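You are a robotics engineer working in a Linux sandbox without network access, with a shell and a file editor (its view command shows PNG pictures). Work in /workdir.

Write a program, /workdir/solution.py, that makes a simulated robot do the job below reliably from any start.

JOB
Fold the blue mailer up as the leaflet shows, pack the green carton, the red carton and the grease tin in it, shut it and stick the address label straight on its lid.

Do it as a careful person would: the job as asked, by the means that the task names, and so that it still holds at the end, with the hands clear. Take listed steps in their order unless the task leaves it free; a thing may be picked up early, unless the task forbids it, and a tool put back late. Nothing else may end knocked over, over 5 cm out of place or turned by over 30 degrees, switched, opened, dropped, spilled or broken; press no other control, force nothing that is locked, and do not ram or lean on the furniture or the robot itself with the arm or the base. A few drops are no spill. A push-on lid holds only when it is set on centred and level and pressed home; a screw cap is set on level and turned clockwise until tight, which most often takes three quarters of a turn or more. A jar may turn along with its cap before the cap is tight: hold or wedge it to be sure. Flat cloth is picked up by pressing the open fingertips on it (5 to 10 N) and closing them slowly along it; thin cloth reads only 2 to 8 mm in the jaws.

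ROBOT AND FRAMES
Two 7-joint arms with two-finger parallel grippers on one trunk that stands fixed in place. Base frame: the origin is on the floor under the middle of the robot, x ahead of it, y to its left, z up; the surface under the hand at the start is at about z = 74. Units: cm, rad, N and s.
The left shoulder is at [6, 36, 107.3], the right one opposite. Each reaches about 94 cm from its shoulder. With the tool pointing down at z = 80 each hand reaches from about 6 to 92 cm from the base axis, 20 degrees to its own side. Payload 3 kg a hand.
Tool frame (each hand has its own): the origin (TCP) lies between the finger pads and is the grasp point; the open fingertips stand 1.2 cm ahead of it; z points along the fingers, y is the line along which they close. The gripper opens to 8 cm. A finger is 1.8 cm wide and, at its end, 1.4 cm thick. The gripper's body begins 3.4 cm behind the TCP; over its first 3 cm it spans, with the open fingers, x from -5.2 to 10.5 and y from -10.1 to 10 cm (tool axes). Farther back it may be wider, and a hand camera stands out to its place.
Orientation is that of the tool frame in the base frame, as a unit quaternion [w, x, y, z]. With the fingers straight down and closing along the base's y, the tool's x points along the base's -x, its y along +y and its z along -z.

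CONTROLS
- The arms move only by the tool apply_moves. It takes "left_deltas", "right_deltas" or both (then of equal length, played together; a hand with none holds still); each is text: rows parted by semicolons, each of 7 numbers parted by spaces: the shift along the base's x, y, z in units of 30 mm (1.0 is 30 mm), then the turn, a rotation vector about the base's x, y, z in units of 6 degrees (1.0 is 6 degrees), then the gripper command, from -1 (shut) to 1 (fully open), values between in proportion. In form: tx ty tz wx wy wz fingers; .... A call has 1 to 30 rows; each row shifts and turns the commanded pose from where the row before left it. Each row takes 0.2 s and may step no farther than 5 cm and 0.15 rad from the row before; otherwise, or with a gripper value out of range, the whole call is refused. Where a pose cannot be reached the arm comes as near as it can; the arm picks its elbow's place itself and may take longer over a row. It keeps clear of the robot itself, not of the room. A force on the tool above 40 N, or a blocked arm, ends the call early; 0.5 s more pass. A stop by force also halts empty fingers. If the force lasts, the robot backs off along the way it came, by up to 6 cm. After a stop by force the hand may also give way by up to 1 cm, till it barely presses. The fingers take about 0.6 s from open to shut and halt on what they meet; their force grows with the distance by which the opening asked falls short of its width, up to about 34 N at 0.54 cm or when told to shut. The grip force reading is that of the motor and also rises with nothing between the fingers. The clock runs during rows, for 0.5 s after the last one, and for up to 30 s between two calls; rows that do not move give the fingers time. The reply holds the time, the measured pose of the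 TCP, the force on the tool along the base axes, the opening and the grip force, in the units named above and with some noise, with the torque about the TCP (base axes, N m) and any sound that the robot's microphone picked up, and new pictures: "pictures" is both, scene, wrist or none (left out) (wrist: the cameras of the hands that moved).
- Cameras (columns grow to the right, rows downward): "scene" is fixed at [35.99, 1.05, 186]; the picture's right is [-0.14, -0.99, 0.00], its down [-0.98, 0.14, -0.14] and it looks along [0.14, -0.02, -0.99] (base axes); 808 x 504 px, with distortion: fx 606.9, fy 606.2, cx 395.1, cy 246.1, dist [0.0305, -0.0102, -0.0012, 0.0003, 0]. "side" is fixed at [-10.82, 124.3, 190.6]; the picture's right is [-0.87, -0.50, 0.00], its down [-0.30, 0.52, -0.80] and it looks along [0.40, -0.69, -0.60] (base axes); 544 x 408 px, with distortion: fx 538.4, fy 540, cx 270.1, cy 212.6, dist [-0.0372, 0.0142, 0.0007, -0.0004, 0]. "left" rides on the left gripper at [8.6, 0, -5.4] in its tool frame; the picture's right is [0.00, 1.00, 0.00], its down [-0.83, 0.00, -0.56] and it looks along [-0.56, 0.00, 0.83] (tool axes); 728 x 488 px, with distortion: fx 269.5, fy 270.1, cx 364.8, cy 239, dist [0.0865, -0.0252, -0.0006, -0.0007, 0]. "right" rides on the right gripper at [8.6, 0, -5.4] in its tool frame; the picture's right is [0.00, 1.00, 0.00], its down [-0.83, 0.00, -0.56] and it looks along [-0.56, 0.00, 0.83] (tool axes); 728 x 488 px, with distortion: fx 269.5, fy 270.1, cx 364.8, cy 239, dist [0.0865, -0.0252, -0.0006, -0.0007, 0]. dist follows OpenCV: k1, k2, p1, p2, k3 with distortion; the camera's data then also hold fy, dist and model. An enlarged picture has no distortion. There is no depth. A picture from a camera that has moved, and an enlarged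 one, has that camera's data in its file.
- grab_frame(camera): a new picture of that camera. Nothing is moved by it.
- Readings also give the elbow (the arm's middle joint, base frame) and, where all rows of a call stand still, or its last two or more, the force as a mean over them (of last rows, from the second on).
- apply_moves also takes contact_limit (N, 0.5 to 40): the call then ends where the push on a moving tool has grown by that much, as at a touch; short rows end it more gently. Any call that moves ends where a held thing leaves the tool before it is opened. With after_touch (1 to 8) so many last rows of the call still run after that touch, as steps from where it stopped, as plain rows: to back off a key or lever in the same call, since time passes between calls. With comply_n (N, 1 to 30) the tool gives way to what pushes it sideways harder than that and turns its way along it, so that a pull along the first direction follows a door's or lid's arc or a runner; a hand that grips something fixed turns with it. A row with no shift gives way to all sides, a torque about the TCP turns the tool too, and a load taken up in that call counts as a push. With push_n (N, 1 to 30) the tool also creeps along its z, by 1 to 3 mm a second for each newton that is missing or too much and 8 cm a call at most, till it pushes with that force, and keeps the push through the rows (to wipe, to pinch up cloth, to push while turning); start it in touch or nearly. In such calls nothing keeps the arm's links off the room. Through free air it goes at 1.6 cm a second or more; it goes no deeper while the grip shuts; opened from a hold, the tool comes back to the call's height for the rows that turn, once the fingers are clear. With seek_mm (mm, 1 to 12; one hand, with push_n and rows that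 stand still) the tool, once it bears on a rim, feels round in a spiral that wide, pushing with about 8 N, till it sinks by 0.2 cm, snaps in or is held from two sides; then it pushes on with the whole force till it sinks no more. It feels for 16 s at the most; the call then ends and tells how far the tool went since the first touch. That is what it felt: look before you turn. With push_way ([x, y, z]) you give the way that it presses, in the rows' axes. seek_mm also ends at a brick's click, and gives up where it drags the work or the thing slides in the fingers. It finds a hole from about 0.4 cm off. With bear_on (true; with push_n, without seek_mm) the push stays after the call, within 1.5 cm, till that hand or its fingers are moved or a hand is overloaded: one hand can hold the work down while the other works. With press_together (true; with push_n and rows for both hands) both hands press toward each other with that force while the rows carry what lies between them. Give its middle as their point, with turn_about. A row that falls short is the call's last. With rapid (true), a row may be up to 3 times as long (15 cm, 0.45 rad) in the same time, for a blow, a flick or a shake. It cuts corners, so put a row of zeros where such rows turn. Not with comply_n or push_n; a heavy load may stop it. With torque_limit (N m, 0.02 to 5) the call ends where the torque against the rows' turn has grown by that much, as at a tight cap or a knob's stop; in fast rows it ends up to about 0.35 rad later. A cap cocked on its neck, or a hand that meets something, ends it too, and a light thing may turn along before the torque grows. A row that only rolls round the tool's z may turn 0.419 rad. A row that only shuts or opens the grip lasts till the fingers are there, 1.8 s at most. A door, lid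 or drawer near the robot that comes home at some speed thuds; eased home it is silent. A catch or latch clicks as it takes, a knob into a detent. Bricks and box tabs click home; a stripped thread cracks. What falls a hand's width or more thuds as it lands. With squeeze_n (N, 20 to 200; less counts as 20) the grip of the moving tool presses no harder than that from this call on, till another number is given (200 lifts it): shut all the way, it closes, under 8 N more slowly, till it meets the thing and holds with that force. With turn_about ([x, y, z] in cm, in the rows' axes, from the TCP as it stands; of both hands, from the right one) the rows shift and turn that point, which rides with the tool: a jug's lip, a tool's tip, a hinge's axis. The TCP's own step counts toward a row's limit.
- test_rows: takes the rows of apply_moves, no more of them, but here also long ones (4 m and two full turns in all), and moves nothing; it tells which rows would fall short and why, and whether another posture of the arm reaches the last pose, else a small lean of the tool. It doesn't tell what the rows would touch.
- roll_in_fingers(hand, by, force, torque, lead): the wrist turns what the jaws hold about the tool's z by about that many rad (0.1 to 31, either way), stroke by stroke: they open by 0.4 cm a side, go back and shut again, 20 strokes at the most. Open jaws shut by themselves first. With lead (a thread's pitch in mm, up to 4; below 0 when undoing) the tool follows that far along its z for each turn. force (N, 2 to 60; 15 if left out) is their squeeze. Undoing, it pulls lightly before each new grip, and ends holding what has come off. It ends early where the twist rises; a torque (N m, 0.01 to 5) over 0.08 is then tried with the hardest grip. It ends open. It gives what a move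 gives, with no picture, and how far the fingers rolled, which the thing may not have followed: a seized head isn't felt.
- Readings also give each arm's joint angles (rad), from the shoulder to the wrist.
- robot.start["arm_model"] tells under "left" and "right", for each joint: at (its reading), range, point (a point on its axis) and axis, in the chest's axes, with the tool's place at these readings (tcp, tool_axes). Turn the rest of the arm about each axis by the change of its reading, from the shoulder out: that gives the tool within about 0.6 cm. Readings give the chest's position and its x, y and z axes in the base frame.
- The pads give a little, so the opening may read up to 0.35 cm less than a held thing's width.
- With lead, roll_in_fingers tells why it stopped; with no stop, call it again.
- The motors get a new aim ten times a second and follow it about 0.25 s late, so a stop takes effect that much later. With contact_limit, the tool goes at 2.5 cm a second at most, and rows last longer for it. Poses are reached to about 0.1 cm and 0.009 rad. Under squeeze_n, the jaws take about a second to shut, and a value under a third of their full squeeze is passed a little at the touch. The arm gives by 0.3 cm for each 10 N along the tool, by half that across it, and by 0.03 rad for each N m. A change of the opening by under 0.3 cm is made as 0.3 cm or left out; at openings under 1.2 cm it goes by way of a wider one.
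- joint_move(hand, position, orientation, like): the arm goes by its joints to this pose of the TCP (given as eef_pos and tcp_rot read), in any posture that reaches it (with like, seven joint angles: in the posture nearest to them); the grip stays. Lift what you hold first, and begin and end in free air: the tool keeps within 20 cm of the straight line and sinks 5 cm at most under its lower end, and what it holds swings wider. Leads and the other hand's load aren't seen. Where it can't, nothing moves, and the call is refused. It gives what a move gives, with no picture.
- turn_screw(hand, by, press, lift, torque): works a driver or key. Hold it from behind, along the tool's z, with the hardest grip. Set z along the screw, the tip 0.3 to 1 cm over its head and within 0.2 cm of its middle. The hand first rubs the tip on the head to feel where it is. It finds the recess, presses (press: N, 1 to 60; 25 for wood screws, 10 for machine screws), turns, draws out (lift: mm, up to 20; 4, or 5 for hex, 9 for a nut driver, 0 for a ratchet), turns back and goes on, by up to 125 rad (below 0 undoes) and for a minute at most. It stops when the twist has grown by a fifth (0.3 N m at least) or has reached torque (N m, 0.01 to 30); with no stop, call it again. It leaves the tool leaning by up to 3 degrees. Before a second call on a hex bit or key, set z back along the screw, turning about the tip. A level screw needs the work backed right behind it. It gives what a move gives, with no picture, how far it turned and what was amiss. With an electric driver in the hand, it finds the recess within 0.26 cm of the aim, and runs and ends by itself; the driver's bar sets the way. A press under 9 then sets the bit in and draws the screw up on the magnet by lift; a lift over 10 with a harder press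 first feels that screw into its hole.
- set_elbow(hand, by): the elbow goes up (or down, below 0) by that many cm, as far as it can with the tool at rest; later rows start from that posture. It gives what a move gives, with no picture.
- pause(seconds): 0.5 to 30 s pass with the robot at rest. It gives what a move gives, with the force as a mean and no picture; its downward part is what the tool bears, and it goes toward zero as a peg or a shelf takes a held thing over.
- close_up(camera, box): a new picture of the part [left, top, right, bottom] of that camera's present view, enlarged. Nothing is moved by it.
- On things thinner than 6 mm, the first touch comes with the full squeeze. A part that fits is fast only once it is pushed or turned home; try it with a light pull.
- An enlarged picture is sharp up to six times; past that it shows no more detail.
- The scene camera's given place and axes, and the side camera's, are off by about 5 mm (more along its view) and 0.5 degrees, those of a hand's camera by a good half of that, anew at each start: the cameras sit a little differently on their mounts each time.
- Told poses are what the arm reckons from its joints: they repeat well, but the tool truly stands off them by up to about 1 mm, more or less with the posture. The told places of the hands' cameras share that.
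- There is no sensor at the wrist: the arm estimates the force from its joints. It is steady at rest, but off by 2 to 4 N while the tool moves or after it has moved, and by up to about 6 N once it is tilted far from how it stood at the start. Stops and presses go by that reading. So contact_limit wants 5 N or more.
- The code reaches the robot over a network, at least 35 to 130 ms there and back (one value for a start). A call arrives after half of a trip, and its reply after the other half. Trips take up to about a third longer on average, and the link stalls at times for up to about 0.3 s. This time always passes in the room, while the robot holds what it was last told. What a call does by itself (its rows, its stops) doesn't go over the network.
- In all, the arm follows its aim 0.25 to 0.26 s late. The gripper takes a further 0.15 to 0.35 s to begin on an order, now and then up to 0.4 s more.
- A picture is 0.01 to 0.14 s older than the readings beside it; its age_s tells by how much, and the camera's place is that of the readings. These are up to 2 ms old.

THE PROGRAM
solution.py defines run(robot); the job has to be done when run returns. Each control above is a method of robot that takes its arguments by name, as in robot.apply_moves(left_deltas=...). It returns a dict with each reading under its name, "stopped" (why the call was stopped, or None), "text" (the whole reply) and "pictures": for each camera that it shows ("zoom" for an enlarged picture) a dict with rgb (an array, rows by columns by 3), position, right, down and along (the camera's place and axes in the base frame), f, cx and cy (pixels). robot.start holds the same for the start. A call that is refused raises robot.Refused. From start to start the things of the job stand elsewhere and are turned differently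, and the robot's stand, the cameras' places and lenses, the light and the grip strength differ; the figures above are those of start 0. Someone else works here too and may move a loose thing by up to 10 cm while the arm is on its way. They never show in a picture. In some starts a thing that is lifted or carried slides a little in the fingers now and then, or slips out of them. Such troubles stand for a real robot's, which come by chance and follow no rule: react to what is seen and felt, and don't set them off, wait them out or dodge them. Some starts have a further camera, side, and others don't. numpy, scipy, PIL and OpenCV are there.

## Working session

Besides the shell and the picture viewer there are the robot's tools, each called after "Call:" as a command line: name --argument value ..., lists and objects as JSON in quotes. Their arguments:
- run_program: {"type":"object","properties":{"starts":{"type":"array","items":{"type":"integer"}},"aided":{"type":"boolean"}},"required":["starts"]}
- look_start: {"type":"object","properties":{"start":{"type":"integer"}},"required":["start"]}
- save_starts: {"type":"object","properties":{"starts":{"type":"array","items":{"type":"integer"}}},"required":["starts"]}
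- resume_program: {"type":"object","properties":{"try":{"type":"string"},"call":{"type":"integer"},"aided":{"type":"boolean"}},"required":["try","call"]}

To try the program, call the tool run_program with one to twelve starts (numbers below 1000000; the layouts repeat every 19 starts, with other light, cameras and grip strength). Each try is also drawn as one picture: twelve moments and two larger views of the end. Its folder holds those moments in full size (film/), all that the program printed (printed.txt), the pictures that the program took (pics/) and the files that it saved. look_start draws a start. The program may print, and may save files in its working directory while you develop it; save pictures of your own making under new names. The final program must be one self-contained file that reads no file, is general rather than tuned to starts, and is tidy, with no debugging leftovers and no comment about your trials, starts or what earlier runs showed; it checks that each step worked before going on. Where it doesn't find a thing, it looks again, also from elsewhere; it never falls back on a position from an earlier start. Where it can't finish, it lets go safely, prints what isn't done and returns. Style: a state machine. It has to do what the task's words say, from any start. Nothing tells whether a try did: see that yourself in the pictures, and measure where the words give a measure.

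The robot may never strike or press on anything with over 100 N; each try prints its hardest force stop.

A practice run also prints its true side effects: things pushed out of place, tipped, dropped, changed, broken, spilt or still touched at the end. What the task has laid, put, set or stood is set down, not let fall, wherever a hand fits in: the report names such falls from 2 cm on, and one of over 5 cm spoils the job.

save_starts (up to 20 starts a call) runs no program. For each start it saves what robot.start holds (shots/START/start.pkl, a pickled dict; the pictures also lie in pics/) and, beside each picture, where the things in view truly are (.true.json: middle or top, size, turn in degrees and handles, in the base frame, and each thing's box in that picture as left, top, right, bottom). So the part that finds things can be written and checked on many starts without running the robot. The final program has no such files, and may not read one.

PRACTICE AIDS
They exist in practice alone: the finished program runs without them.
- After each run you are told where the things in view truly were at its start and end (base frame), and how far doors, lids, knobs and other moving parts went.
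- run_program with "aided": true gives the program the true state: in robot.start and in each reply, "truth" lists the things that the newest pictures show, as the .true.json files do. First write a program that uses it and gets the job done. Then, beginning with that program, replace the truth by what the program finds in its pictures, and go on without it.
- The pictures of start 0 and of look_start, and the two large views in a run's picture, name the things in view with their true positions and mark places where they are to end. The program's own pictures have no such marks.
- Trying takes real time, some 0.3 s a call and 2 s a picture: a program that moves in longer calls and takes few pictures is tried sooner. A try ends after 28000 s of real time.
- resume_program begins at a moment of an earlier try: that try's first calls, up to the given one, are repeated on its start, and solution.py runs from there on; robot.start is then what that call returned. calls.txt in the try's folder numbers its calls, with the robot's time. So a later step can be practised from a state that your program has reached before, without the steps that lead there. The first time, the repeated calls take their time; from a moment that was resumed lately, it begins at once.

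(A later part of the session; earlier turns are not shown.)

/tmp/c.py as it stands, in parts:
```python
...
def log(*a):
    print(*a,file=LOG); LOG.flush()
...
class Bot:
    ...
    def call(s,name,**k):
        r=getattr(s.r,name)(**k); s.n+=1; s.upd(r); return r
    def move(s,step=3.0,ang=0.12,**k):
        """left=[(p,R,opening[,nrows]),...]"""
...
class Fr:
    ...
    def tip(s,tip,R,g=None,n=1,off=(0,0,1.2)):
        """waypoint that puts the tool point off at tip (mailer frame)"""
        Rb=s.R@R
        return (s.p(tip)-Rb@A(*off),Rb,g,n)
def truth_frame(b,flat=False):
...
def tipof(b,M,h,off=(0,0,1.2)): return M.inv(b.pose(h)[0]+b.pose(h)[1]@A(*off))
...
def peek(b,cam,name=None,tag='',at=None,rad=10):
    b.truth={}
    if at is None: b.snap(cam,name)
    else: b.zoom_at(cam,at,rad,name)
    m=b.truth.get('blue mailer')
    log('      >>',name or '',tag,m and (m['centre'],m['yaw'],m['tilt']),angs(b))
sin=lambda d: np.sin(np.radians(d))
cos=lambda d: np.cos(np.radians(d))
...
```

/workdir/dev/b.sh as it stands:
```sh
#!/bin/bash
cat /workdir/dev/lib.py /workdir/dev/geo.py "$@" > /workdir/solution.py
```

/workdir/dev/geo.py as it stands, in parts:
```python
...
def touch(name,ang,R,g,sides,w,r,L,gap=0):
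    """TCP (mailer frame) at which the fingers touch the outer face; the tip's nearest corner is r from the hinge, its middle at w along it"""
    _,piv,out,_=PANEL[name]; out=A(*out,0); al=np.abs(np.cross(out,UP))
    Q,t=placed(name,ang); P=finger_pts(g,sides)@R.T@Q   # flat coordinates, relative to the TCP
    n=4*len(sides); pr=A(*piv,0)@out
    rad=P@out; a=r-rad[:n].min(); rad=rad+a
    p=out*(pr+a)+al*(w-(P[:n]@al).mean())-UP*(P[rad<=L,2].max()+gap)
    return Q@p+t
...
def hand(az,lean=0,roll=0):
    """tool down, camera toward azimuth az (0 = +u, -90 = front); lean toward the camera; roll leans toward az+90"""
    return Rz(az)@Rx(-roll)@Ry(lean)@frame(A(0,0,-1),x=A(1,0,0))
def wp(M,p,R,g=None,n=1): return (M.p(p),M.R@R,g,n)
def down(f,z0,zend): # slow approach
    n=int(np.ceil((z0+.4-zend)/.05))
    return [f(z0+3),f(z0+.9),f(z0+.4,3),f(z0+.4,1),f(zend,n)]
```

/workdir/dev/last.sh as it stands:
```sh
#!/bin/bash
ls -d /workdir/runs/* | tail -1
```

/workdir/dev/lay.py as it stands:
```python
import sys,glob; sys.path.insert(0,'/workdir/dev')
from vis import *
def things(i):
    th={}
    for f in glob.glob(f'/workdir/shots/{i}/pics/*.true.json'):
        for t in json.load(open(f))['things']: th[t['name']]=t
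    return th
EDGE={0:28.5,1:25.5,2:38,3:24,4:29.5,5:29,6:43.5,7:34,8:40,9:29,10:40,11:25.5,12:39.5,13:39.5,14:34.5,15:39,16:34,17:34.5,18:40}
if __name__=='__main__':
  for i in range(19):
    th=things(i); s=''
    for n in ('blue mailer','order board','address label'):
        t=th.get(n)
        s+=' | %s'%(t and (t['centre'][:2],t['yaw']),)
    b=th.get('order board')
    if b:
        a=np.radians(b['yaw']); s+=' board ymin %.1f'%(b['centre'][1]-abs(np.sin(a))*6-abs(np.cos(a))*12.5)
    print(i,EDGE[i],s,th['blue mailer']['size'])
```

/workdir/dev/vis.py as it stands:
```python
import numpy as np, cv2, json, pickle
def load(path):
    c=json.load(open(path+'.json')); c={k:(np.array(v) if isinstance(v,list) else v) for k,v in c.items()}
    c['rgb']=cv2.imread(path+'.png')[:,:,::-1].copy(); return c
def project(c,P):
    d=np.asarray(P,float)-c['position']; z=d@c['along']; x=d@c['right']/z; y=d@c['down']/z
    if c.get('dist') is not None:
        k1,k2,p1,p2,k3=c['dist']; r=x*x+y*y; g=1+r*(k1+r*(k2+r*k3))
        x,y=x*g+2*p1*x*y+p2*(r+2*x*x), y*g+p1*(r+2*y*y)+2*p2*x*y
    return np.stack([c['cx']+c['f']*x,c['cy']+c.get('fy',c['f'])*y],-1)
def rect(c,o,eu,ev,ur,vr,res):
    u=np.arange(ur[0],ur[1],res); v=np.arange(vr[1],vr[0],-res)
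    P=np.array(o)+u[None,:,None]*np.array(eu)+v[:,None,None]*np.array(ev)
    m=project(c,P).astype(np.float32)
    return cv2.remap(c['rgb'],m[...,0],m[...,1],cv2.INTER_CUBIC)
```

View /workdir/start0/pics/000_scene.png

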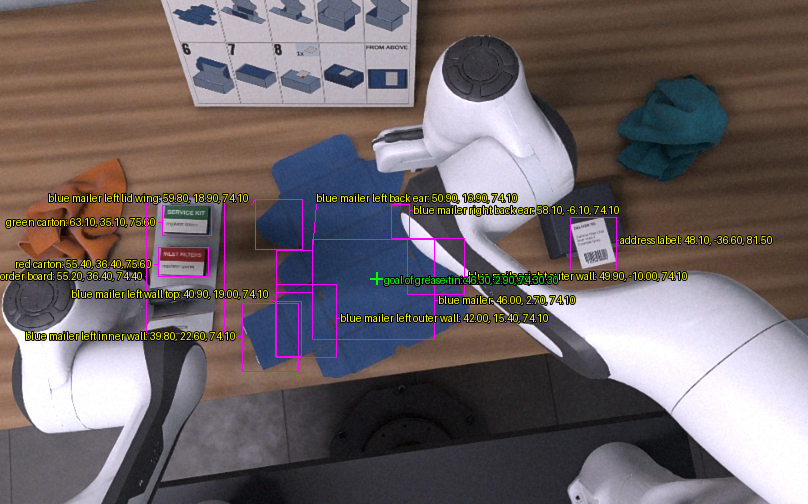

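View /workdir/v/blank.png

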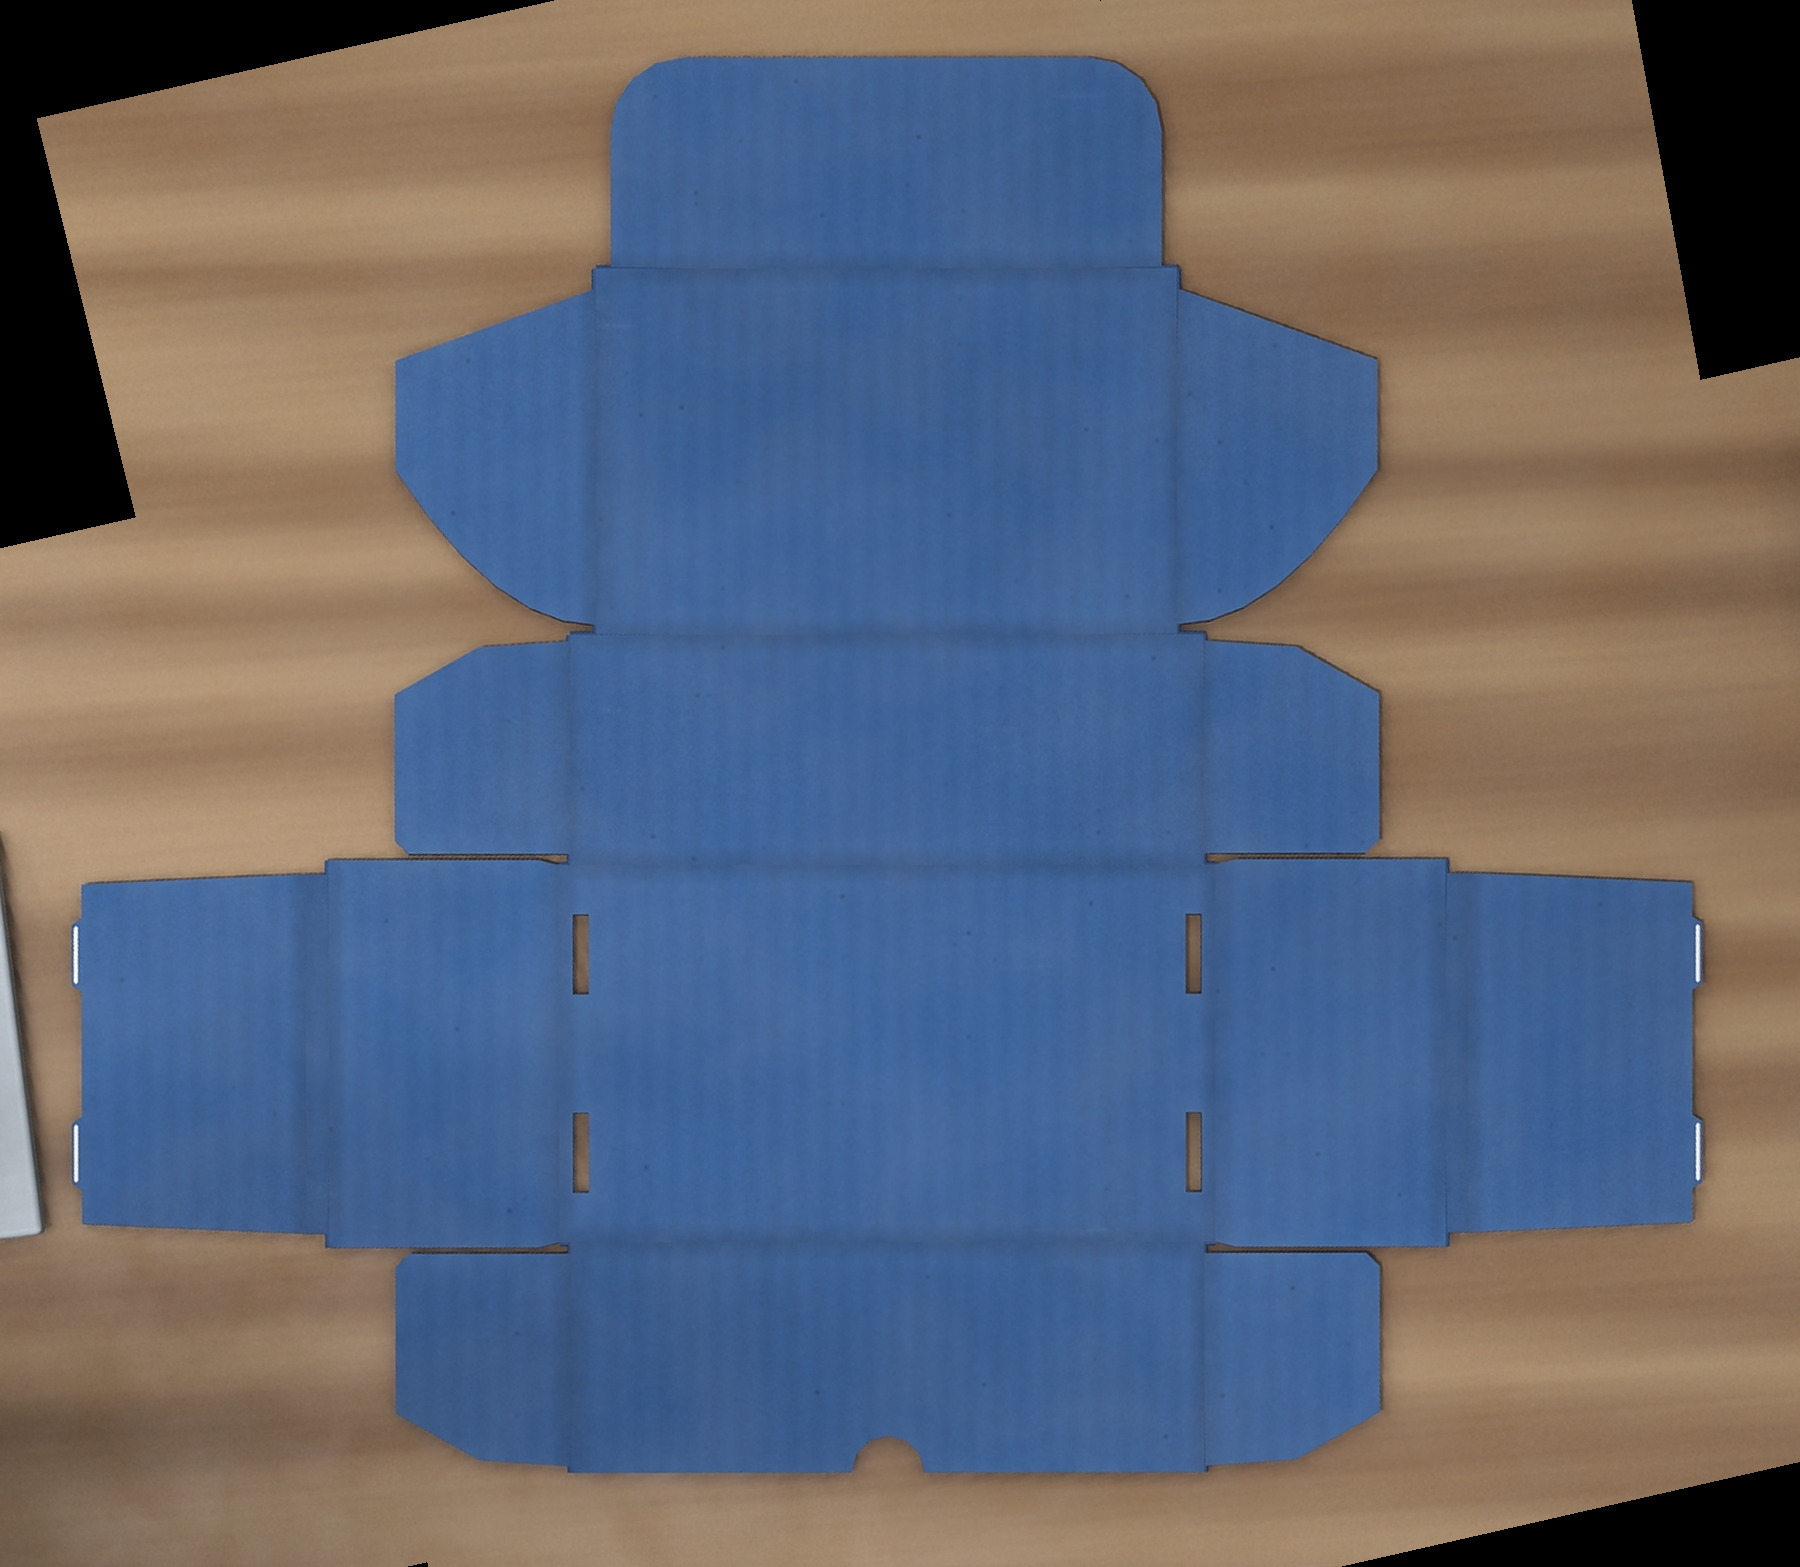

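```bash
cd /workdir; python3 dev/lay.py; ls v; cat runs/027_start8/log.txt | cut -c1-200 | head -60
```

```text
0 28.5  | ([46.0, 2.7], -73.0) | ([55.2, 36.4], -100.0) | ([48.1, -36.6], -85.0) board ymin 28.3 [19.6, 11.3, 0.3]
1 25.5  | ([43.3, -1.0], -92.0) | ([41.1, 29.6], -87.0) | ([39.4, -39.8], -73.0) board ymin 23.0 [19.6, 11.3, 0.3]
2 38  | ([50.7, -6.4], -97.0) | ([59.4, 26.9], 86.0) | ([62.2, -43.7], -81.0) board ymin 20.0 [19.6, 11.3, 0.3]
3 24  | ([35.5, 7.5], -100.0) | ([42.5, 39.8], -81.0) | ([45.2, -30.9], -99.0) board ymin 31.9 [19.6, 11.3, 0.3]
4 29.5  | ([41.6, -3.1], -74.0) | ([56.9, 31.3], 96.0) | ([45.9, -39.8], -90.0) board ymin 24.0 [19.6, 11.3, 0.3]
5 29  | ([46.9, 9.5], -95.0) | None | ([48.2, -30.2], -97.0) [19.6, 11.3, 0.3]
6 43.5  | ([56.3, 16.5], -111.0) | None | ([63.2, -23.8], -121.0) [19.6, 11.3, 0.3]
7 34  | ([51.0, 11.7], -63.0) | ([66.5, 42.5], 79.0) | ([49.0, -30.3], -67.0) board ymin 34.2 [19.6, 11.3, 0.3]
8 40  | ([56.4, 8.1], -94.0) | ([58.3, 46.4], -177.0) | ([64.0, -29.9], -85.0) board ymin 33.6 [19.6, 11.3, 0.3]
9 29  | ([46.0, 3.1], -100.0) | ([47.3, 34.5], -85.0) | ([47.0, -31.1], -101.0) board ymin 27.4 [19.6, 11.3, 0.3]
10 40  | ([56.6, -2.1], -100.0) | ([57.3, 30.2], -90.0) | ([54.9, -37.3], -99.0) board ymin 24.2 [19.6, 11.3, 0.3]
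11 25.5  | ([38.0, 4.2], -73.0) | ([40.3, 34.6], -94.0) | ([47.4, -32.6], -116.0) board ymin 27.7 [19.6, 11.3, 0.3]
12 39.5  | ([55.1, -4.8], -95.0) | ([57.7, 26.5], 96.0) | ([56.4, -44.8], -79.0) board ymin 19.2 [19.6, 11.3, 0.3]
13 39.5  | ([52.3, -2.0], -116.0) | ([62.5, 27.8], 83.0) | ([54.0, -44.9], -76.0) board ymin 20.3 [19.6, 11.3, 0.3]
14 34.5  | ([51.8, -2.1], -97.0) | ([49.5, 42.6], -32.0) | ([59.1, -28.8], -100.0) board ymin 28.8 [19.6, 11.3, 0.3]
15 39  | ([58.1, -3.0], -80.0) | ([56.0, 34.7], 177.0) | ([64.0, -36.3], -88.0) board ymin 21.9 [19.6, 11.3, 0.3]
16 34  | ([47.3, 5.5], -108.0) | ([58.0, 36.8], -110.0) | ([53.1, -34.6], -90.0) board ymin 26.9 [19.6, 11.3, 0.3]
17 34.5  | ([46.3, 6.4], -72.0) | ([53.1, 41.6], -96.0) | ([50.1, -26.1], -121.0) board ymin 34.3 [19.6, 11.3, 0.3]
18 40  | ([51.8, -6.1], -64.0) | ([57.1, 27.6], -91.0) | ([58.6, -43.2], -100.0) board ymin 21.4 [19.6, 11.3, 0.3]
b_right.png
b_zoom0.png
b_zoom1.png
b_zoom2.png
b_zoom3.png
b_zoom4.png
blank.png
m1.png
m2.png
#1 t=3.4 | l err [ 0.01  0.05 -0.04] 0.005 F [1.8, -0.2, 0.1] o 8.00 g 0.2 | r err [-0.1  -0.06 -0.03] 0.003 F [-0.7, -1.0, 0.5] o 0.00 g 30.8 
#2 t=6.8 | l err [ 0.06  0.04 -0.01] 0.004 F [0.8, -1.7, -0.6] o 8.00 g 0.2 
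#3 t=12.3 | l err [0.13 0.   0.54] 0.001 F [-4.9, 2.6, 14.2] o 8.00 g 0.0 
#4 t=16.9 | r err [-0.08 -0.02  0.04] 0.002 F [-1.8, 0.2, 1.2] o 0.00 g 31.0 
#5 t=19.5 | r err [-0.19 -0.03  0.03] 0.005 F [-4.1, 0.0, 3.8] o 0.00 g 30.5 
[  2.64 -12.34  -0.05]
#6 t=20.9 | r err [-0.17 -0.04 -0.05] 0.002 F [-3.0, 0.2, -0.4] o 0.00 g 31.0 
      >>   ([56.6, 8.0, 74.1], -94.0, 0) F=2.2
#8 t=22.3 | r err [-0.2  -0.05 -0.14] 0.003 F [-3.5, -1.2, -1.7] o 0.00 g 30.7 
      >> a7  ([56.6, 8.0, 74.1], -94.0, 0) F=5.1
#10 t=23.8 | r err [-0.03 -0.   -0.06] 0.003 F [-0.3, -1.1, 0.2] o 0.00 g 30.7 
      >>   ([56.7, 8.0, 74.1], -94.0, 0) 
#12 t=25.2 | r err [-0.17  0.04 -0.09] 0.003 F [-0.5, 0.2, 0.2] o 0.00 g 30.9 
      >>   ([56.7, 8.0, 74.1], -94.0, 0) 
#14 t=26.6 | r err [-0.09  0.03 -0.11] 0.003 F [-1.0, 0.8, -0.6] o 0.00 g 30.8 
      >> a30  ([56.7, 8.0, 74.1], -94.0, 0) 
#16 t=28.1 | r err [-0.11  0.02 -0.03] 0.003 F [-1.9, -0.4, -0.3] o 0.00 g 30.9 
      >>   ([56.7, 8.0, 74.1], -94.0, 0) 
#18 t=29.5 | r err [-0.07  0.03 -0.08] 0.002 F [-1.6, -0.5, -0.3] o 0.00 g 31.0 
      >>   ([56.7, 8.0, 74.1], -94.0, 0) 
#20 t=31.9 | r err [-0.12  0.05 -0.1 ] 0.003 F [-0.8, 0.4, -0.1] o 0.00 g 31.2 
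      >>  rest ([56.7, 8.0, 74.1], -94.0, 0) 
#22 t=33.5 | l err [ 0.08  0.02 -0.09] 0.003 F [0.7, -0.7, -1.2] o 8.00 g 0.0 
#23 t=35.9 | r err [-0.08  0.02 -0.1 ] 0.005 F [-1.2, 1.4, 0.6] o 0.00 g 31.3 
#24 t=39.4 | l err [0.04 0.03 0.01] 0.005 F [0.9, -1.1, -0.6] o 0.00 g 31.3 
#25 t=42.8 | r err [-0.25 -0.96 -0.01] 0.069 F [-1.2, 1.1, -0.4] o 8.00 g 0.0  nd out of reach, approached as far as the arm can: row 14 (row 14: the arm would meet the other arm; short by 1.1 cm and 
HALT
      >> halt  ([56.6, 8.0, 74.2], -94.0, 0) 
```

```bash
cd /workdir; cat > dev/st.py <<'EOF'
def front_wall(b,M):
    RH=hand(90,22)
    hold=lambda z,n=1: M.tip((-1.0,3.2,z),RH,8,n,(0.85,0,1.28))
    b.move(right=M.tip((14,-18,12),hand(0),0),left=M.tip((-14,6,12),hand(180),8))
    b.move(left=hold(10))
    b.move(left=down(hold,.15,-.45))
    R=hand(0)
    f=lambda v,z,n=1: M.tip((2.6,v,z),R,0,n,(0,-1.45,1.28))
    b.move(right=down(lambda z,n=1:f(-13.4,z,n),0,-.08))
    b.move(right=[f(-12.6,-.08,4),f(-11.8,-.08,8)])
    peek(b,'left')
    for t,c in ((3,.76),(7,.76),(12,.76),(20,.7),(30,.6)):
        b.move(right=f(-5.66-(6.9-c)*cos(t),-.08+(6.9-c)*sin(t),4))
        peek(b,'left',None,t)
    for t,az,ln in ((45,0,0),(55,-30,5),(65,-60,12),(75,-90,20),(90,-90,25),(110,-90,30),(125,-90,30),(135,-90,30),(140,-90,30)):
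        R=hand(az,ln); b.move(right=wp(M,touch('F',{'F':t},R,0,(1,-1),2.6,5.7,6.9),R,0,4))
        peek(b,'left',None,t)
    b.call('pause',seconds=15); peek(b,'side','f_side')
    b.move(right=[wp(M,touch('F',{'F':t},R,0,(1,-1),2.6,5.7,6.9),R,0,3) for t in (120,100,85,70)]+[M.tip((6,-13,14),R)])
    peek(b,'left',None,'rest')
    b.move(left=[hold(3,2),hold(12)],right=M.tip((20,-10,22),hand(0)))
EOF
cat > dev/e14.py <<'EOF'
def main(b):
    M=truth_frame(b,True)
    front_wall(b,M)
    peek(b,'scene','end')
EOF
dev/b.sh dev/st.py dev/e14.py
```

```text
(no output)
```

Call:
run_program --starts '[8]' --aided true

```text
start 8: the program ran to its end; ended at 19 s after 6 calls; force stops 1, the hardest at 40 N; side effects: order box is still touched; picture: runs/028_start8/film.png
truly, at the start (base frame, cm): blue mailer middle [56.4, 8.1, 74.1], turned -94.0 degrees; green carton middle [58.7, 38.4, 75.6], turned -177.0 degrees; blue mailer inside top [56.8, 8.0, 74.3], turned -94.0 degrees; red carton middle [58.3, 46.2, 75.6], turned -177.0 degrees; grease tin middle [57.9, 53.8, 75.6], turned -177.0 degrees; address label middle [64.0, -29.9, 81.5], turned -85.0 degrees; blue mailer right wall top middle [55.2, -9.0, 74.1], turned to 0.0 degrees (shut 90.0, open 0.0); blue mailer left inner wall middle [58.0, 28.8, 74.1], turned to 0.0 degrees (shut 90.0, open 0.0); blue mailer right outer wall middle [55.5, -5.2, 74.1], turned to -0.0 degrees (shut 90.0, open 0.0); blue mailer right front ear middle [46.6, -3.2, 74.1], turned to -0.0 degrees (shut 90.0, open 0.0); blue mailer right inner wall middle [54.9, -12.7, 74.1], turned to 0.0 degrees (shut 90.0, open 0.0); blue mailer left front ear middle [48.4, 20.7, 74.1], turned to -0.0 degrees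 (shut 90.0, open 0.0); blue mailer left wall top middle [57.7, 25.1, 74.1], turned to 0.0 degrees (shut 90.0, open 0.0); blue mailer left outer wall middle [57.4, 21.3, 74.1], turned to -0.0 degrees (shut 90.0, open 0.0); order board middle [58.3, 46.4, 74.4], turned -177.0 degrees; blue mailer right back ear middle [64.5, -4.6, 74.1], turned to 0.0 degrees (shut 90.0, open 0.0)
truly, at the end (base frame, cm): blue mailer middle [56.6, 8.0, 74.1], turned -94.0 degrees; green carton middle [58.7, 38.4, 75.6], turned -177.0 degrees; blue mailer inside top [57.0, 8.0, 74.3], turned -94.0 degrees; red carton middle [58.3, 46.2, 75.6], turned -177.0 degrees; grease tin middle [57.9, 53.8, 75.6], turned -177.0 degrees; address label middle [64.0, -29.9, 81.5], turned -85.0 degrees; blue mailer front wall middle [47.5, 8.7, 74.2], turned to 0.0 degrees (shut 90.0, open 0.0); blue mailer back wall middle [65.7, 7.4, 74.2], turned to 0.0 degrees (shut 90.0, open 0.0); blue mailer right front ear middle [46.7, -3.3, 74.2], turned to 0.0 degrees (shut 90.0, open 0.0); blue mailer left back ear middle [66.4, 19.3, 74.2], turned to 0.0 degrees (shut 90.0, open 0.0); blue mailer left outer wall middle [57.5, 21.3, 74.2], turned to 0.1 degrees (shut 90.0, open 0.0); blue mailer right back ear middle [64.6, -4.6, 74.2], turned to 0.0 degrees (shut 90.0, open 0.0); blue mailer right outer wall middle [55.6, -5.2, 74.2], turned to 0.0 degrees (shut 90.0, open 0.0); blue mailer lid middle [74.6, 6.7, 74.2], turned to -0.0 degrees (shut 90.0, open 0.0); blue mailer left front ear middle [48.5, 20.7, 74.2], turned to 0.0 degrees (shut 90.0, open 0.0); blue mailer left wall top middle [57.8, 25.1, 74.2], turned to -0.0 degrees (shut 90.0, open 0.0)
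truly, parts that move: blue mailer right wall top turns from 90 (shut) to 0 (open) degrees: 0 at the start, 0 to 0 on the way, 0 at the end; blue mailer left inner wall turns from 90 (shut) to 0 (open) degrees: 0 at the start, 0 to 0 on the way, 0 at the end; blue mailer right outer wall turns from 90 (shut) to 0 (open) degrees: -0 at the start, -0 to -0 on the way, 0 at the end; blue mailer right front ear turns from 90 (shut) to 0 (open) degrees: -0 at the start, -0 to -0 on the way, 0 at the end; blue mailer right inner wall turns from 90 (shut) to 0 (open) degrees: 0 at the start, 0 to 0 on the way, 0 at the end; blue mailer left front ear turns from 90 (shut) to 0 (open) degrees: -0 at the start, -0 to -0 on the way, 0 at the end; blue mailer left wall top turns from 90 (shut) to 0 (open) degrees: 0 at the start, 0 to 0 on the way, -0 at the end; blue mailer left outer wall turns from 90 (shut) to 0 (open) degrees: -0 at the start, -0 to 0.1 on the way, 0.1 at the end
```

```bash
cd /workdir; cut -c1-220 $(dev/last.sh)/log.txt
```

```text
#1 t=3.4 | l err [ 0.06  0.03 -0.05] 0.006 F [1.9, -0.2, -0.3] o 8.00 g 0.2 | r err [-0.12 -0.07 -0.06] 0.003 F [-0.9, -1.0, 0.2] o 0.00 g 30.5 
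#2 t=6.8 | l err [-0.    0.03 -0.05] 0.003 F [1.9, -1.2, -0.4] o 8.00 g 0.2 
#3 t=12.9 | l err [0.09 0.01 0.68] 0.004 F [-5.3, 3.6, 15.9] o 8.00 g 0.0 
#4 t=17.5 | r err [-0.07 -0.04  0.01] 0.002 F [-0.6, -0.1, 1.4] o 0.00 g 30.7 
#5 t=18.6 | r err [-1.4   0.08  0.03] 0.002 F [-1.6, 0.3, 0.6] o 1.00 g 0.1 stopped in row 3 (right hand): the force on the tool passed its limit at 40 N (the readings are
HALT
      >> halt  ([56.6, 8.0, 74.1], -94.0, 0) 
```

```bash
cd /workdir; cut -c1-700 $(dev/last.sh)/calls.txt; cat $(dev/last.sh)/printed.txt | head; ls $(dev/last.sh)
```

```text
1 3.4 s apply_moves
2 6.8 s apply_moves
3 12.9 s apply_moves
4 17.5 s apply_moves
5 18.6 s apply_moves
6 18.7 s grab_frame
calls.txt
film
film.png
halt.json
halt.png
log.txt
pics
printed.txt
solution.py
```

```bash
cd /workdir; cat > dev/e15.py <<'EOF'
def main(b):
    b.strict=False
    M=truth_frame(b,True)
    R=hand(0)
    f=lambda u,v,z,n=1: M.tip((u,v,z),R,0,n,(0,-1.45,1.28))
    b.move(right=M.tip((14,-18,12),hand(0),0),left=M.tip((-14,6,12),hand(180),8))
    for z,n in ((-.08,4),(-.08,12),(0,4),(0,12),(.05,4),(-.2,4),(-.2,12)):
        log('---',z,n)
        b.move(right=down(lambda z,n=1:f(18,-10,z,n),0,z)); log(tipof(b,M,'right',(0,-1.45,1.28)))
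        for k in range(3):
            r=b.move(right=f(18,-10+.8*(k+1),z,n)); log(tipof(b,M,'right',(0,-1.45,1.28)))
            if r['stopped']: log(r['text']); break
        b.move(right=f(18,-10,2,4))
EOF
dev/b.sh dev/st.py dev/e15.py
```

```text
(no output)
```

Call:
run_program --starts '[8]' --aided true

```text
start 8: the program ran to its end; ended at 65 s after 29 calls; force stops 4, the hardest at 40 N; side effects: none; picture: runs/029_start8/film.png
truly, at the start (base frame, cm): blue mailer middle [56.4, 8.1, 74.1], turned -94.0 degrees; green carton middle [58.7, 38.4, 75.6], turned -177.0 degrees; blue mailer inside top [56.8, 8.0, 74.3], turned -94.0 degrees; red carton middle [58.3, 46.2, 75.6], turned -177.0 degrees; grease tin middle [57.9, 53.8, 75.6], turned -177.0 degrees; address label middle [64.0, -29.9, 81.5], turned -85.0 degrees; blue mailer right wall top middle [55.2, -9.0, 74.1], turned to 0.0 degrees (shut 90.0, open 0.0); blue mailer left inner wall middle [58.0, 28.8, 74.1], turned to 0.0 degrees (shut 90.0, open 0.0); blue mailer right outer wall middle [55.5, -5.2, 74.1], turned to -0.0 degrees (shut 90.0, open 0.0); blue mailer right front ear middle [46.6, -3.2, 74.1], turned to -0.0 degrees (shut 90.0, open 0.0); blue mailer right inner wall middle [54.9, -12.7, 74.1], turned to 0.0 degrees (shut 90.0, open 0.0); blue mailer left front ear middle [48.4, 20.7, 74.1], turned to -0.0 degrees (shut 90.0, open 0.0); blue mailer left wall top middle [57.7, 25.1, 74.1], turned to 0.0 degrees (shut 90.0, open 0.0); blue mailer left outer wall middle [57.4, 21.3, 74.1], turned to -0.0 degrees (shut 90.0, open 0.0); order board middle [58.3, 46.4, 74.4], turned -177.0 degrees; blue mailer right back ear middle [64.5, -4.6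, 74.1], turned to 0.0 degrees (shut 90.0, open 0.0)
truly, at the end (base frame, cm): blue mailer middle [56.4, 8.1, 74.1], turned -94.0 degrees; green carton middle [58.7, 38.4, 75.6], turned -177.0 degrees; blue mailer inside top [56.8, 8.0, 74.3], turned -94.0 degrees; red carton middle [58.3, 46.2, 75.6], turned -177.0 degrees; grease tin middle [57.9, 53.8, 75.6], turned -177.0 degrees; address label middle [64.0, -29.9, 81.5], turned -85.0 degrees; blue mailer right front ear middle [46.6, -3.2, 74.1], turned to -0.0 degrees (shut 90.0, open 0.0); blue mailer right wall top middle [55.2, -9.0, 74.1], turned to 0.0 degrees (shut 90.0, open 0.0); blue mailer right inner wall middle [54.9, -12.7, 74.1], turned to 0.0 degrees (shut 90.0, open 0.0); blue mailer right outer wall middle [55.5, -5.2, 74.1], turned to -0.0 degrees (shut 90.0, open 0.0); blue mailer left back ear middle [66.3, 19.4, 74.1], turned to 0.0 degrees (shut 90.0, open 0.0); blue mailer left outer wall middle [57.4, 21.3, 74.1], turned to -0.0 degrees (shut 90.0, open 0.0); blue mailer left wall top middle [57.7, 25.1, 74.1], turned to 0.0 degrees (shut 90.0, open 0.0); blue mailer left inner wall middle [58.0, 28.8, 74.1], turned to 0.0 degrees (shut 90.0, open 0.0); blue mailer left lid wing middle [75.2, 18.0, 74.1], turned to 0.0 degrees (shut 90.0, open 0.0); blue mailer front wall middle [47.4, 8.7, 74.1], turned to 0.0 degrees (shut 90.0, open 0.0)
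truly, parts that move: blue mailer right wall top turns from 90 (shut) to 0 (open) degrees: 0 at the start, 0 to 0 on the way, 0 at the end; blue mailer left inner wall turns from 90 (shut) to 0 (open) degrees: 0 at the start, 0 to 0 on the way, 0 at the end; blue mailer right outer wall turns from 90 (shut) to 0 (open) degrees: -0 at the start, -0 to -0 on the way, -0 at the end; blue mailer right front ear turns from 90 (shut) to 0 (open) degrees: -0 at the start, -0 to -0 on the way, -0 at the end; blue mailer right inner wall turns from 90 (shut) to 0 (open) degrees: 0 at the start, 0 to 0 on the way, 0 at the end; blue mailer left front ear turns from 90 (shut) to 0 (open) degrees: -0 at the start, -0 to -0 on the way, -0 at the end; blue mailer left wall top turns from 90 (shut) to 0 (open) degrees: 0 at the start, 0 to 0 on the way, 0 at the end; blue mailer left outer wall turns from 90 (shut) to 0 (open) degrees: -0 at the start, -0 to -0 on the way, -0 at the end
```

```bash
cd /workdir; cut -c1-420 $(dev/last.sh)/log.txt | grep -v joint
```

```text
#1 t=3.4 | l err [ 0.03 -0.02 -0.07] 0.005 F [1.8, -0.4, 0.1] o 8.00 g 0.2 | r err [-0.12 -0.07 -0.03] 0.003 F [-0.8, -1.1, 0.5] o 0.00 g 30.8 
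--- -0.08 4
#2 t=7.8 | r err [-0.04 -0.04  0.03] 0.005 F [-0.9, -0.3, 3.3] o 0.00 g 30.4 
[ 18.04 -10.03  -0.05]
#3 t=8.8 | r err [-0.76 -0.02  0.03] 0.005 F [-0.7, 0.1, 1.7] o 0.00 g 31.1 stopped in row 3 (right hand): the force on the tool passed its limit at 40 N (the readings are
[18.07 -9.95 -0.05]
clock: 8.8
left_eef_pos: [63.49, 21.63, 87.1]
left_tcp_rot: [-0.001, 0.731, 0.682, -0.002]
left_force: [1.3, -1.0, -0.5]
left_torque: [0.15, 0.16, -0.05]
left_opening: 8.0
left_grip_force: 0.1
left_elbow: [26.21, 33.2, 132.83]
right_eef_pos: [43.74, -9.11, 75.23]
right_tcp_rot: [0.001, -0.682, 0.731, 0.001]
right_force: [-0.7, 0.1, 1.7]
right_torque: [-0.03, -0.14, 0.1]
right_opening: 0.0
right_grip_force: 31.1
right_elbow: [24.89, -25.3, 131.72]
chest position: [0.01, 0.01, 107.3]
chest axes: [[1.0, 0.0, 0.0], [0.0, 1.0, 0.0], [0.0, 0.0, 1.0]]
stops so far: 1, the hardest at 40 N
stopped in row 3 (right hand): the force on the tool passed its limit at 40 N (the readings are from after the stop); the commanded pose is now the measured one
#4 t=10.2 | r err [ 0.04 -0.01 -0.05] 0.005 F [-0.7, 0.0, -0.6] o 0.00 g 0.0 
--- -0.08 12
#5 t=13.9 | r err [0.   0.08 0.03] 0.005 F [-2.3, -0.2, 3.0] o 0.00 g 0.1 
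[ 17.91 -10.    -0.05]
#6 t=16.0 | r err [-0.34  0.06  0.04] 0.005 F [-1.2, 0.9, 1.0] o 0.00 g 0.2 stopped in row 8 (right hand): the force on the tool passed its limit at 40 N (the readings are
[17.96 -9.54 -0.04]
clock: 16.0
left_eef_pos: [63.48, 21.62, 87.11]
left_tcp_rot: [0.0, 0.731, 0.682, -0.001]
left_force: [1.3, 0.1, 0.4]
left_torque: [0.06, 0.19, -0.04]
left_opening: 8.0
left_grip_force: 0.1
left_elbow: [26.21, 33.2, 132.83]
right_eef_pos: [44.16, -9.03, 75.24]
right_tcp_rot: [0.001, -0.682, 0.731, 0.001]
right_force: [-1.2, 0.9, 1.0]
right_torque: [-0.04, -0.2, -0.05]
right_opening: 0.0
right_grip_force: 0.2
right_elbow: [25.11, -25.41, 131.6]
chest position: [0.0, 0.01, 107.3]
chest axes: [[1.0, 0.0, 0.0001], [0.0, 1.0, 0.0], [-0.0001, 0.0, 1.0]]
stops so far: 2, the hardest at 40 N
stopped in row 8 (right hand): the force on the tool passed its limit at 40 N (the readings are from after the stop); the commanded pose is now the measured one
#7 t=17.4 | r err [-0.05  0.01 -0.07] 0.005 F [0.2, 1.2, -0.7] o 0.00 g 0.1 
--- 0 4
#8 t=20.7 | r err [-0.03  0.03 -0.05] 0.005 F [-0.5, -0.2, 1.1] o 0.00 g 0.1 
[ 17.97 -10.03  -0.05]
#9 t=22.1 | r err [ 0.01  0.04 -0.04] 0.005 F [-1.6, -0.6, 0.1] o 0.00 g 0.1 
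[17.96 -9.19 -0.04]
#10 t=23.4 | r err [-0.04  0.06 -0.03] 0.005 F [-0.8, 0.8, -0.1] o 0.00 g 0.0 
[17.94 -8.45 -0.03]
#11 t=24.8 | r err [-0.06  0.05 -0.04] 0.005 F [-1.7, 0.7, -0.5] o 0.00 g 0.1 
[17.94 -7.67 -0.04]
#12 t=26.2 | r err [-0.05  0.01  0.  ] 0.005 F [-0.3, 0.9, 0.0] o 0.00 g 0.0 
--- 0 12
#13 t=29.6 | r err [-0.03  0.04 -0.05] 0.005 F [-2.7, -1.8, 5.5] o 0.00 g 0.1 
[ 17.96 -10.03  -0.05]
#14 t=32.6 | r err [-0.04  0.14 -0.04] 0.005 F [-1.9, 1.0, -0.7] o 0.00 g 0.1 
[17.86 -9.25 -0.04]
#15 t=35.6 | r err [0.04 0.21 0.  ] 0.005 F [-1.6, -0.6, 1.0] o 0.00 g 0.0 
[17.79 -8.38  0.  ]
#16 t=38.6 | r err [ 0.09  0.24 -0.03] 0.005 F [-2.1, 0.4, 1.0] o 0.00 g 0.1 
[17.74 -7.53 -0.03]
#17 t=39.9 | r err [ 0.1   0.18 -0.07] 0.005 F [-0.3, 0.2, -0.4] o 0.00 g 0.1 
--- 0.05 4
#18 t=43.1 | r err [ 0.14  0.21 -0.03] 0.005 F [-0.9, -0.3, 0.2] o 0.00 g 0.0 
[17.78 -9.87  0.02]
#19 t=44.5 | r err [ 0.06  0.2  -0.02] 0.005 F [-1.2, 1.3, -0.5] o 0.00 g 0.0 
[17.79 -9.15  0.03]
#20 t=45.8 | r err [ 0.11  0.28 -0.07] 0.005 F [-1.6, 0.2, 0.6] o 0.00 g 0.0 
[17.71 -8.31 -0.02]
#21 t=47.2 | r err [ 0.1   0.33 -0.07] 0.005 F [-1.5, 0.6, 0.6] o 0.00 g 0.0 
[17.65 -7.53 -0.02]
#22 t=48.6 | r err [ 0.03  0.25 -0.05] 0.006 F [-0.4, 0.7, 0.0] o 0.00 g 0.1 
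--- -0.2 4
#23 t=53.0 | r err [0.17 0.29 0.17] 0.005 F [-1.9, -1.2, 6.1] o 0.00 g 0.2 
[17.69 -9.85 -0.03]
#24 t=54.3 | r err [-0.09  0.35  0.15] 0.003 F [-6.9, 0.3, 6.0] o 0.00 g 0.1 
[17.66 -9.31 -0.05]
#25 t=55.2 | r err [-0.6   0.42  0.15] 0.001 F [-1.3, 0.7, 0.4] o 0.00 g 0.0 stopped in row 2 (right hand): the force on the tool passed its limit at 40 N (the readings are
[17.63 -9.03 -0.05]
clock: 55.2
left_eef_pos: [63.49, 21.62, 87.1]
left_tcp_rot: [-0.001, 0.731, 0.682, -0.002]
left_force: [2.9, -0.9, -0.3]
left_torque: [0.21, 0.2, -0.06]
left_opening: 8.0
left_grip_force: 0.1
left_elbow: [26.21, 33.2, 132.83]
right_eef_pos: [44.69, -8.73, 75.23]
right_tcp_rot: [0.0, -0.68, 0.733, 0.0]
right_force: [-1.3, 0.7, 0.4]
right_torque: [-0.04, -0.12, -0.22]
right_opening: 0.0
right_grip_force: 0.0
right_elbow: [25.41, -25.6, 131.39]
chest position: [0.02, 0.01, 107.3]
chest axes: [[1.0, 0.0, -0.0001], [0.0, 1.0, 0.0], [0.0001, 0.0, 1.0]]
stops so far: 3, the hardest at 40 N
stopped in row 2 (right hand): the force on the tool passed its limit at 40 N (the readings are from after the stop); the commanded pose is now the measured one
#26 t=56.6 | r err [-0.03 -0.07  0.01] 0.002 F [-2.2, 0.6, -0.2] o 0.00 g 0.0 
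--- -0.2 12
#27 t=61.0 | r err [-0.05 -0.01  0.15] 0.002 F [-1.5, -0.8, 6.0] o 0.00 g 0.1 
[ 18.02 -10.05  -0.05]
#28 t=63.5 | r err [-0.26  0.06  0.15] 0.004 F [-0.4, -1.1, 1.5] o 0.00 g 0.2 stopped in row 10 (right hand): the force on the tool passed its limit at 40 N (the readings ar
[17.97 -9.46 -0.05]
clock: 63.5
left_eef_pos: [63.49, 21.62, 87.11]
left_tcp_rot: [0.0, 0.731, 0.682, -0.001]
left_force: [0.7, -0.7, -0.6]
left_torque: [0.14, 0.08, -0.04]
left_opening: 8.0
left_grip_force: 0.1
left_elbow: [26.21, 33.2, 132.83]
right_eef_pos: [44.24, -9.03, 75.23]
right_tcp_rot: [0.0, -0.679, 0.734, 0.0]
right_force: [-0.4, -1.1, 1.5]
right_torque: [0.05, -0.11, 0.02]
right_opening: 0.0
right_grip_force: 0.2
right_elbow: [25.31, -25.69, 131.6]
chest position: [0.01, 0.01, 107.3]
chest axes: [[1.0, 0.0, 0.0], [0.0, 1.0, 0.0], [0.0, 0.0, 1.0]]
stops so far: 4, the hardest at 40 N
stopped in row 10 (right hand): the force on the tool passed its limit at 40 N (the readings are from after the stop); the commanded pose is now the measured one
#29 t=64.9 | r err [-0.08  0.01 -0.04] 0.003 F [-1.4, 0.7, -0.2] o 0.00 g 0.1 
```

```bash
cd /workdir; cat > dev/e15.py <<'EOF'
def main(b):
    b.strict=False
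    M=truth_frame(b,True)
    R=hand(0)
    f=lambda u,v,z,n=1: M.tip((u,v,z),R,0,n,(0,-1.45,1.28))
    b.move(right=M.tip((14,-18,12),hand(0),0),left=M.tip((-14,6,12),hand(180),8))
    for rep in range(3):
        b.move(right=f(18,-10,3))
        for k in range(4):
            r=b.move(right=f(18,-10+.8*(k+1),3,12))
    log('still')
    for k in range(3): b.move(right=f(18,-10+.8*4,3,12))
    log('big')
    for k in range(3):
        b.move(right=f(25,-15,15)); b.move(right=f(18,-10,3))
    log(b.s['text'])
EOF
dev/b.sh dev/st.py dev/e15.py
```

```text
(no output)
```

Call:
run_program --starts '[8]' --aided true

```text
start 8: the program ran to its end; ended at 61 s after 25 calls; force stops 0; side effects: none; picture: runs/030_start8/film.png
truly, at the start (base frame, cm): blue mailer middle [56.4, 8.1, 74.1], turned -94.0 degrees; green carton middle [58.7, 38.4, 75.6], turned -177.0 degrees; blue mailer inside top [56.8, 8.0, 74.3], turned -94.0 degrees; red carton middle [58.3, 46.2, 75.6], turned -177.0 degrees; grease tin middle [57.9, 53.8, 75.6], turned -177.0 degrees; address label middle [64.0, -29.9, 81.5], turned -85.0 degrees; blue mailer right wall top middle [55.2, -9.0, 74.1], turned to 0.0 degrees (shut 90.0, open 0.0); blue mailer left inner wall middle [58.0, 28.8, 74.1], turned to 0.0 degrees (shut 90.0, open 0.0); blue mailer right outer wall middle [55.5, -5.2, 74.1], turned to -0.0 degrees (shut 90.0, open 0.0); blue mailer right front ear middle [46.6, -3.2, 74.1], turned to -0.0 degrees (shut 90.0, open 0.0); blue mailer right inner wall middle [54.9, -12.7, 74.1], turned to 0.0 degrees (shut 90.0, open 0.0); blue mailer left front ear middle [48.4, 20.7, 74.1], turned to -0.0 degrees (shut 90.0, open 0.0); blue mailer left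 wall top middle [57.7, 25.1, 74.1], turned to 0.0 degrees (shut 90.0, open 0.0); blue mailer left outer wall middle [57.4, 21.3, 74.1], turned to -0.0 degrees (shut 90.0, open 0.0); order board middle [58.3, 46.4, 74.4], turned -177.0 degrees; blue mailer right back ear middle [64.5, -4.6, 74.1], turned to 0.0 degrees (shut 90.0, open 0.0)
truly, at the end (base frame, cm): blue mailer middle [56.4, 8.1, 74.1], turned -94.0 degrees; green carton middle [58.7, 38.4, 75.6], turned -177.0 degrees; blue mailer inside top [56.8, 8.0, 74.3], turned -94.0 degrees; red carton middle [58.3, 46.2, 75.6], turned -177.0 degrees; grease tin middle [57.9, 53.8, 75.6], turned -177.0 degrees; address label middle [64.0, -29.9, 81.5], turned -85.0 degrees; blue mailer right front ear middle [46.6, -3.2, 74.1], turned to -0.0 degrees (shut 90.0, open 0.0); blue mailer right wall top middle [55.2, -9.0, 74.1], turned to 0.0 degrees (shut 90.0, open 0.0); blue mailer right inner wall middle [54.9, -12.7, 74.1], turned to 0.0 degrees (shut 90.0, open 0.0); blue mailer right outer wall middle [55.5, -5.2, 74.1], turned to -0.0 degrees (shut 90.0, open 0.0); blue mailer left back ear middle [66.3, 19.4, 74.1], turned to 0.0 degrees (shut 90.0, open 0.0); blue mailer left outer wall middle [57.4, 21.3, 74.1], turned to -0.0 degrees (shut 90.0, open 0.0); blue mailer left wall top middle [57.7, 25.1, 74.1], turned to 0.0 degrees (shut 90.0, open 0.0); blue mailer left inner wall middle [58.0, 28.8, 74.1], turned to 0.0 degrees (shut 90.0, open 0.0); blue mailer left lid wing middle [75.2, 18.0, 74.1], turned to 0.0 degrees (shut 90.0, open 0.0); blue mailer front wall middle [47.4, 8.7, 74.1], turned to 0.0 degrees (shut 90.0, open 0.0)
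truly, parts that move: blue mailer right wall top turns from 90 (shut) to 0 (open) degrees: 0 at the start, 0 to 0 on the way, 0 at the end; blue mailer left inner wall turns from 90 (shut) to 0 (open) degrees: 0 at the start, 0 to 0 on the way, 0 at the end; blue mailer right outer wall turns from 90 (shut) to 0 (open) degrees: -0 at the start, -0 to -0 on the way, -0 at the end; blue mailer right front ear turns from 90 (shut) to 0 (open) degrees: -0 at the start, -0 to -0 on the way, -0 at the end; blue mailer right inner wall turns from 90 (shut) to 0 (open) degrees: 0 at the start, 0 to 0 on the way, 0 at the end; blue mailer left front ear turns from 90 (shut) to 0 (open) degrees: -0 at the start, -0 to -0 on the way, -0 at the end; blue mailer left wall top turns from 90 (shut) to 0 (open) degrees: 0 at the start, 0 to 0 on the way, 0 at the end; blue mailer left outer wall turns from 90 (shut) to 0 (open) degrees: -0 at the start, -0 to -0 on the way, -0 at the end
```

```bash
cd /workdir; cut -c1-420 $(dev/last.sh)/log.txt | grep -v "^left\|^right\|^chest"
```

```text
#1 t=3.4 | l err [ 0.06  0.03 -0.05] 0.006 F [1.9, -0.2, -0.3] o 8.00 g 0.2 | r err [-0.12 -0.07 -0.06] 0.003 F [-0.9, -1.0, 0.2] o 0.00 g 30.5 
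#2 t=4.8 | r err [-0.03  0.01 -0.02] 0.002 F [-0.9, 0.6, 0.8] o 0.00 g 30.1 
#3 t=7.8 | r err [-0.02  0.02 -0.02] 0.002 F [-2.1, -0.3, 0.3] o 0.00 g 30.8 
#4 t=10.7 | r err [ 0.07  0.12 -0.01] 0.002 F [-1.3, 0.2, 0.9] o 0.00 g 30.7 
#5 t=13.7 | r err [ 0.03  0.18 -0.02] 0.000 F [-0.9, -0.9, 0.0] o 0.00 g 31.8 
#6 t=16.6 | r err [ 0.1   0.15 -0.03] 0.002 F [-0.7, -0.1, 0.2] o 0.00 g 30.8 
#7 t=17.6 | r err [ 0.15  0.15 -0.03] 0.003 F [-0.7, -0.1, 0.0] o 0.00 g 30.9 
#8 t=20.6 | r err [ 0.14  0.25 -0.04] 0.000 F [-0.9, -0.1, 0.8] o 0.00 g 31.3 
#9 t=23.5 | r err [ 0.17  0.34 -0.05] 0.002 F [-1.1, 0.7, 0.1] o 0.00 g 30.1 
#10 t=26.5 | r err [ 0.23  0.31 -0.03] 0.000 F [-1.8, 0.5, 0.4] o 0.00 g 31.0 
#11 t=29.5 | r err [0.3  0.41 0.  ] 0.002 F [-1.4, -0.2, -0.4] o 0.00 g 30.7 
#12 t=30.4 | r err [-0.04  0.02  0.  ] 0.003 F [0.4, 0.9, -0.2] o 0.00 g 30.6 
#13 t=33.4 | r err [-0.03  0.09  0.01] 0.002 F [-0.8, 0.0, 0.5] o 0.00 g 30.7 
#14 t=36.4 | r err [ 0.04  0.17 -0.05] 0.002 F [-1.8, -0.3, 0.4] o 0.00 g 30.8 
#15 t=39.4 | r err [ 0.05  0.16 -0.04] 0.002 F [-1.1, 0.6, 0.5] o 0.00 g 30.7 
#16 t=42.3 | r err [ 0.09  0.26 -0.02] 0.000 F [-2.3, 0.8, -0.4] o 0.00 g 30.8 
still
#17 t=45.3 | r err [ 0.08  0.27 -0.02] 0.002 F [-2.2, 0.7, -0.4] o 0.00 g 31.0 
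#18 t=48.2 | r err [ 0.08  0.27 -0.02] 0.002 F [-2.2, 1.1, -0.4] o 0.00 g 30.8 
#19 t=51.2 | r err [ 0.08  0.27 -0.02] 0.002 F [-2.2, 0.8, -0.1] o 0.00 g 30.3 
big
#20 t=53.0 | r err [ 0.1   0.25 -0.07] 0.003 F [-0.2, 0.6, -0.8] o 0.00 g 30.9 
#21 t=54.5 | r err [ 0.07  0.26 -0.02] 0.003 F [-2.2, -0.4, 0.0] o 0.00 g 30.6 
#22 t=56.1 | r err [ 0.07  0.3  -0.09] 0.005 F [-1.0, 0.2, -0.7] o 0.00 g 31.2 
#23 t=57.9 | r err [ 0.12  0.23 -0.07] 0.003 F [-1.0, 0.5, 0.9] o 0.00 g 30.3 
#24 t=59.5 | r err [ 0.16  0.27 -0.07] 0.003 F [-0.3, 0.9, -0.3] o 0.00 g 31.1 
#25 t=61.0 | r err [ 0.12  0.24 -0.04] 0.003 F [-0.5, 1.3, 1.0] o 0.00 g 31.1 
clock: 61.0
```

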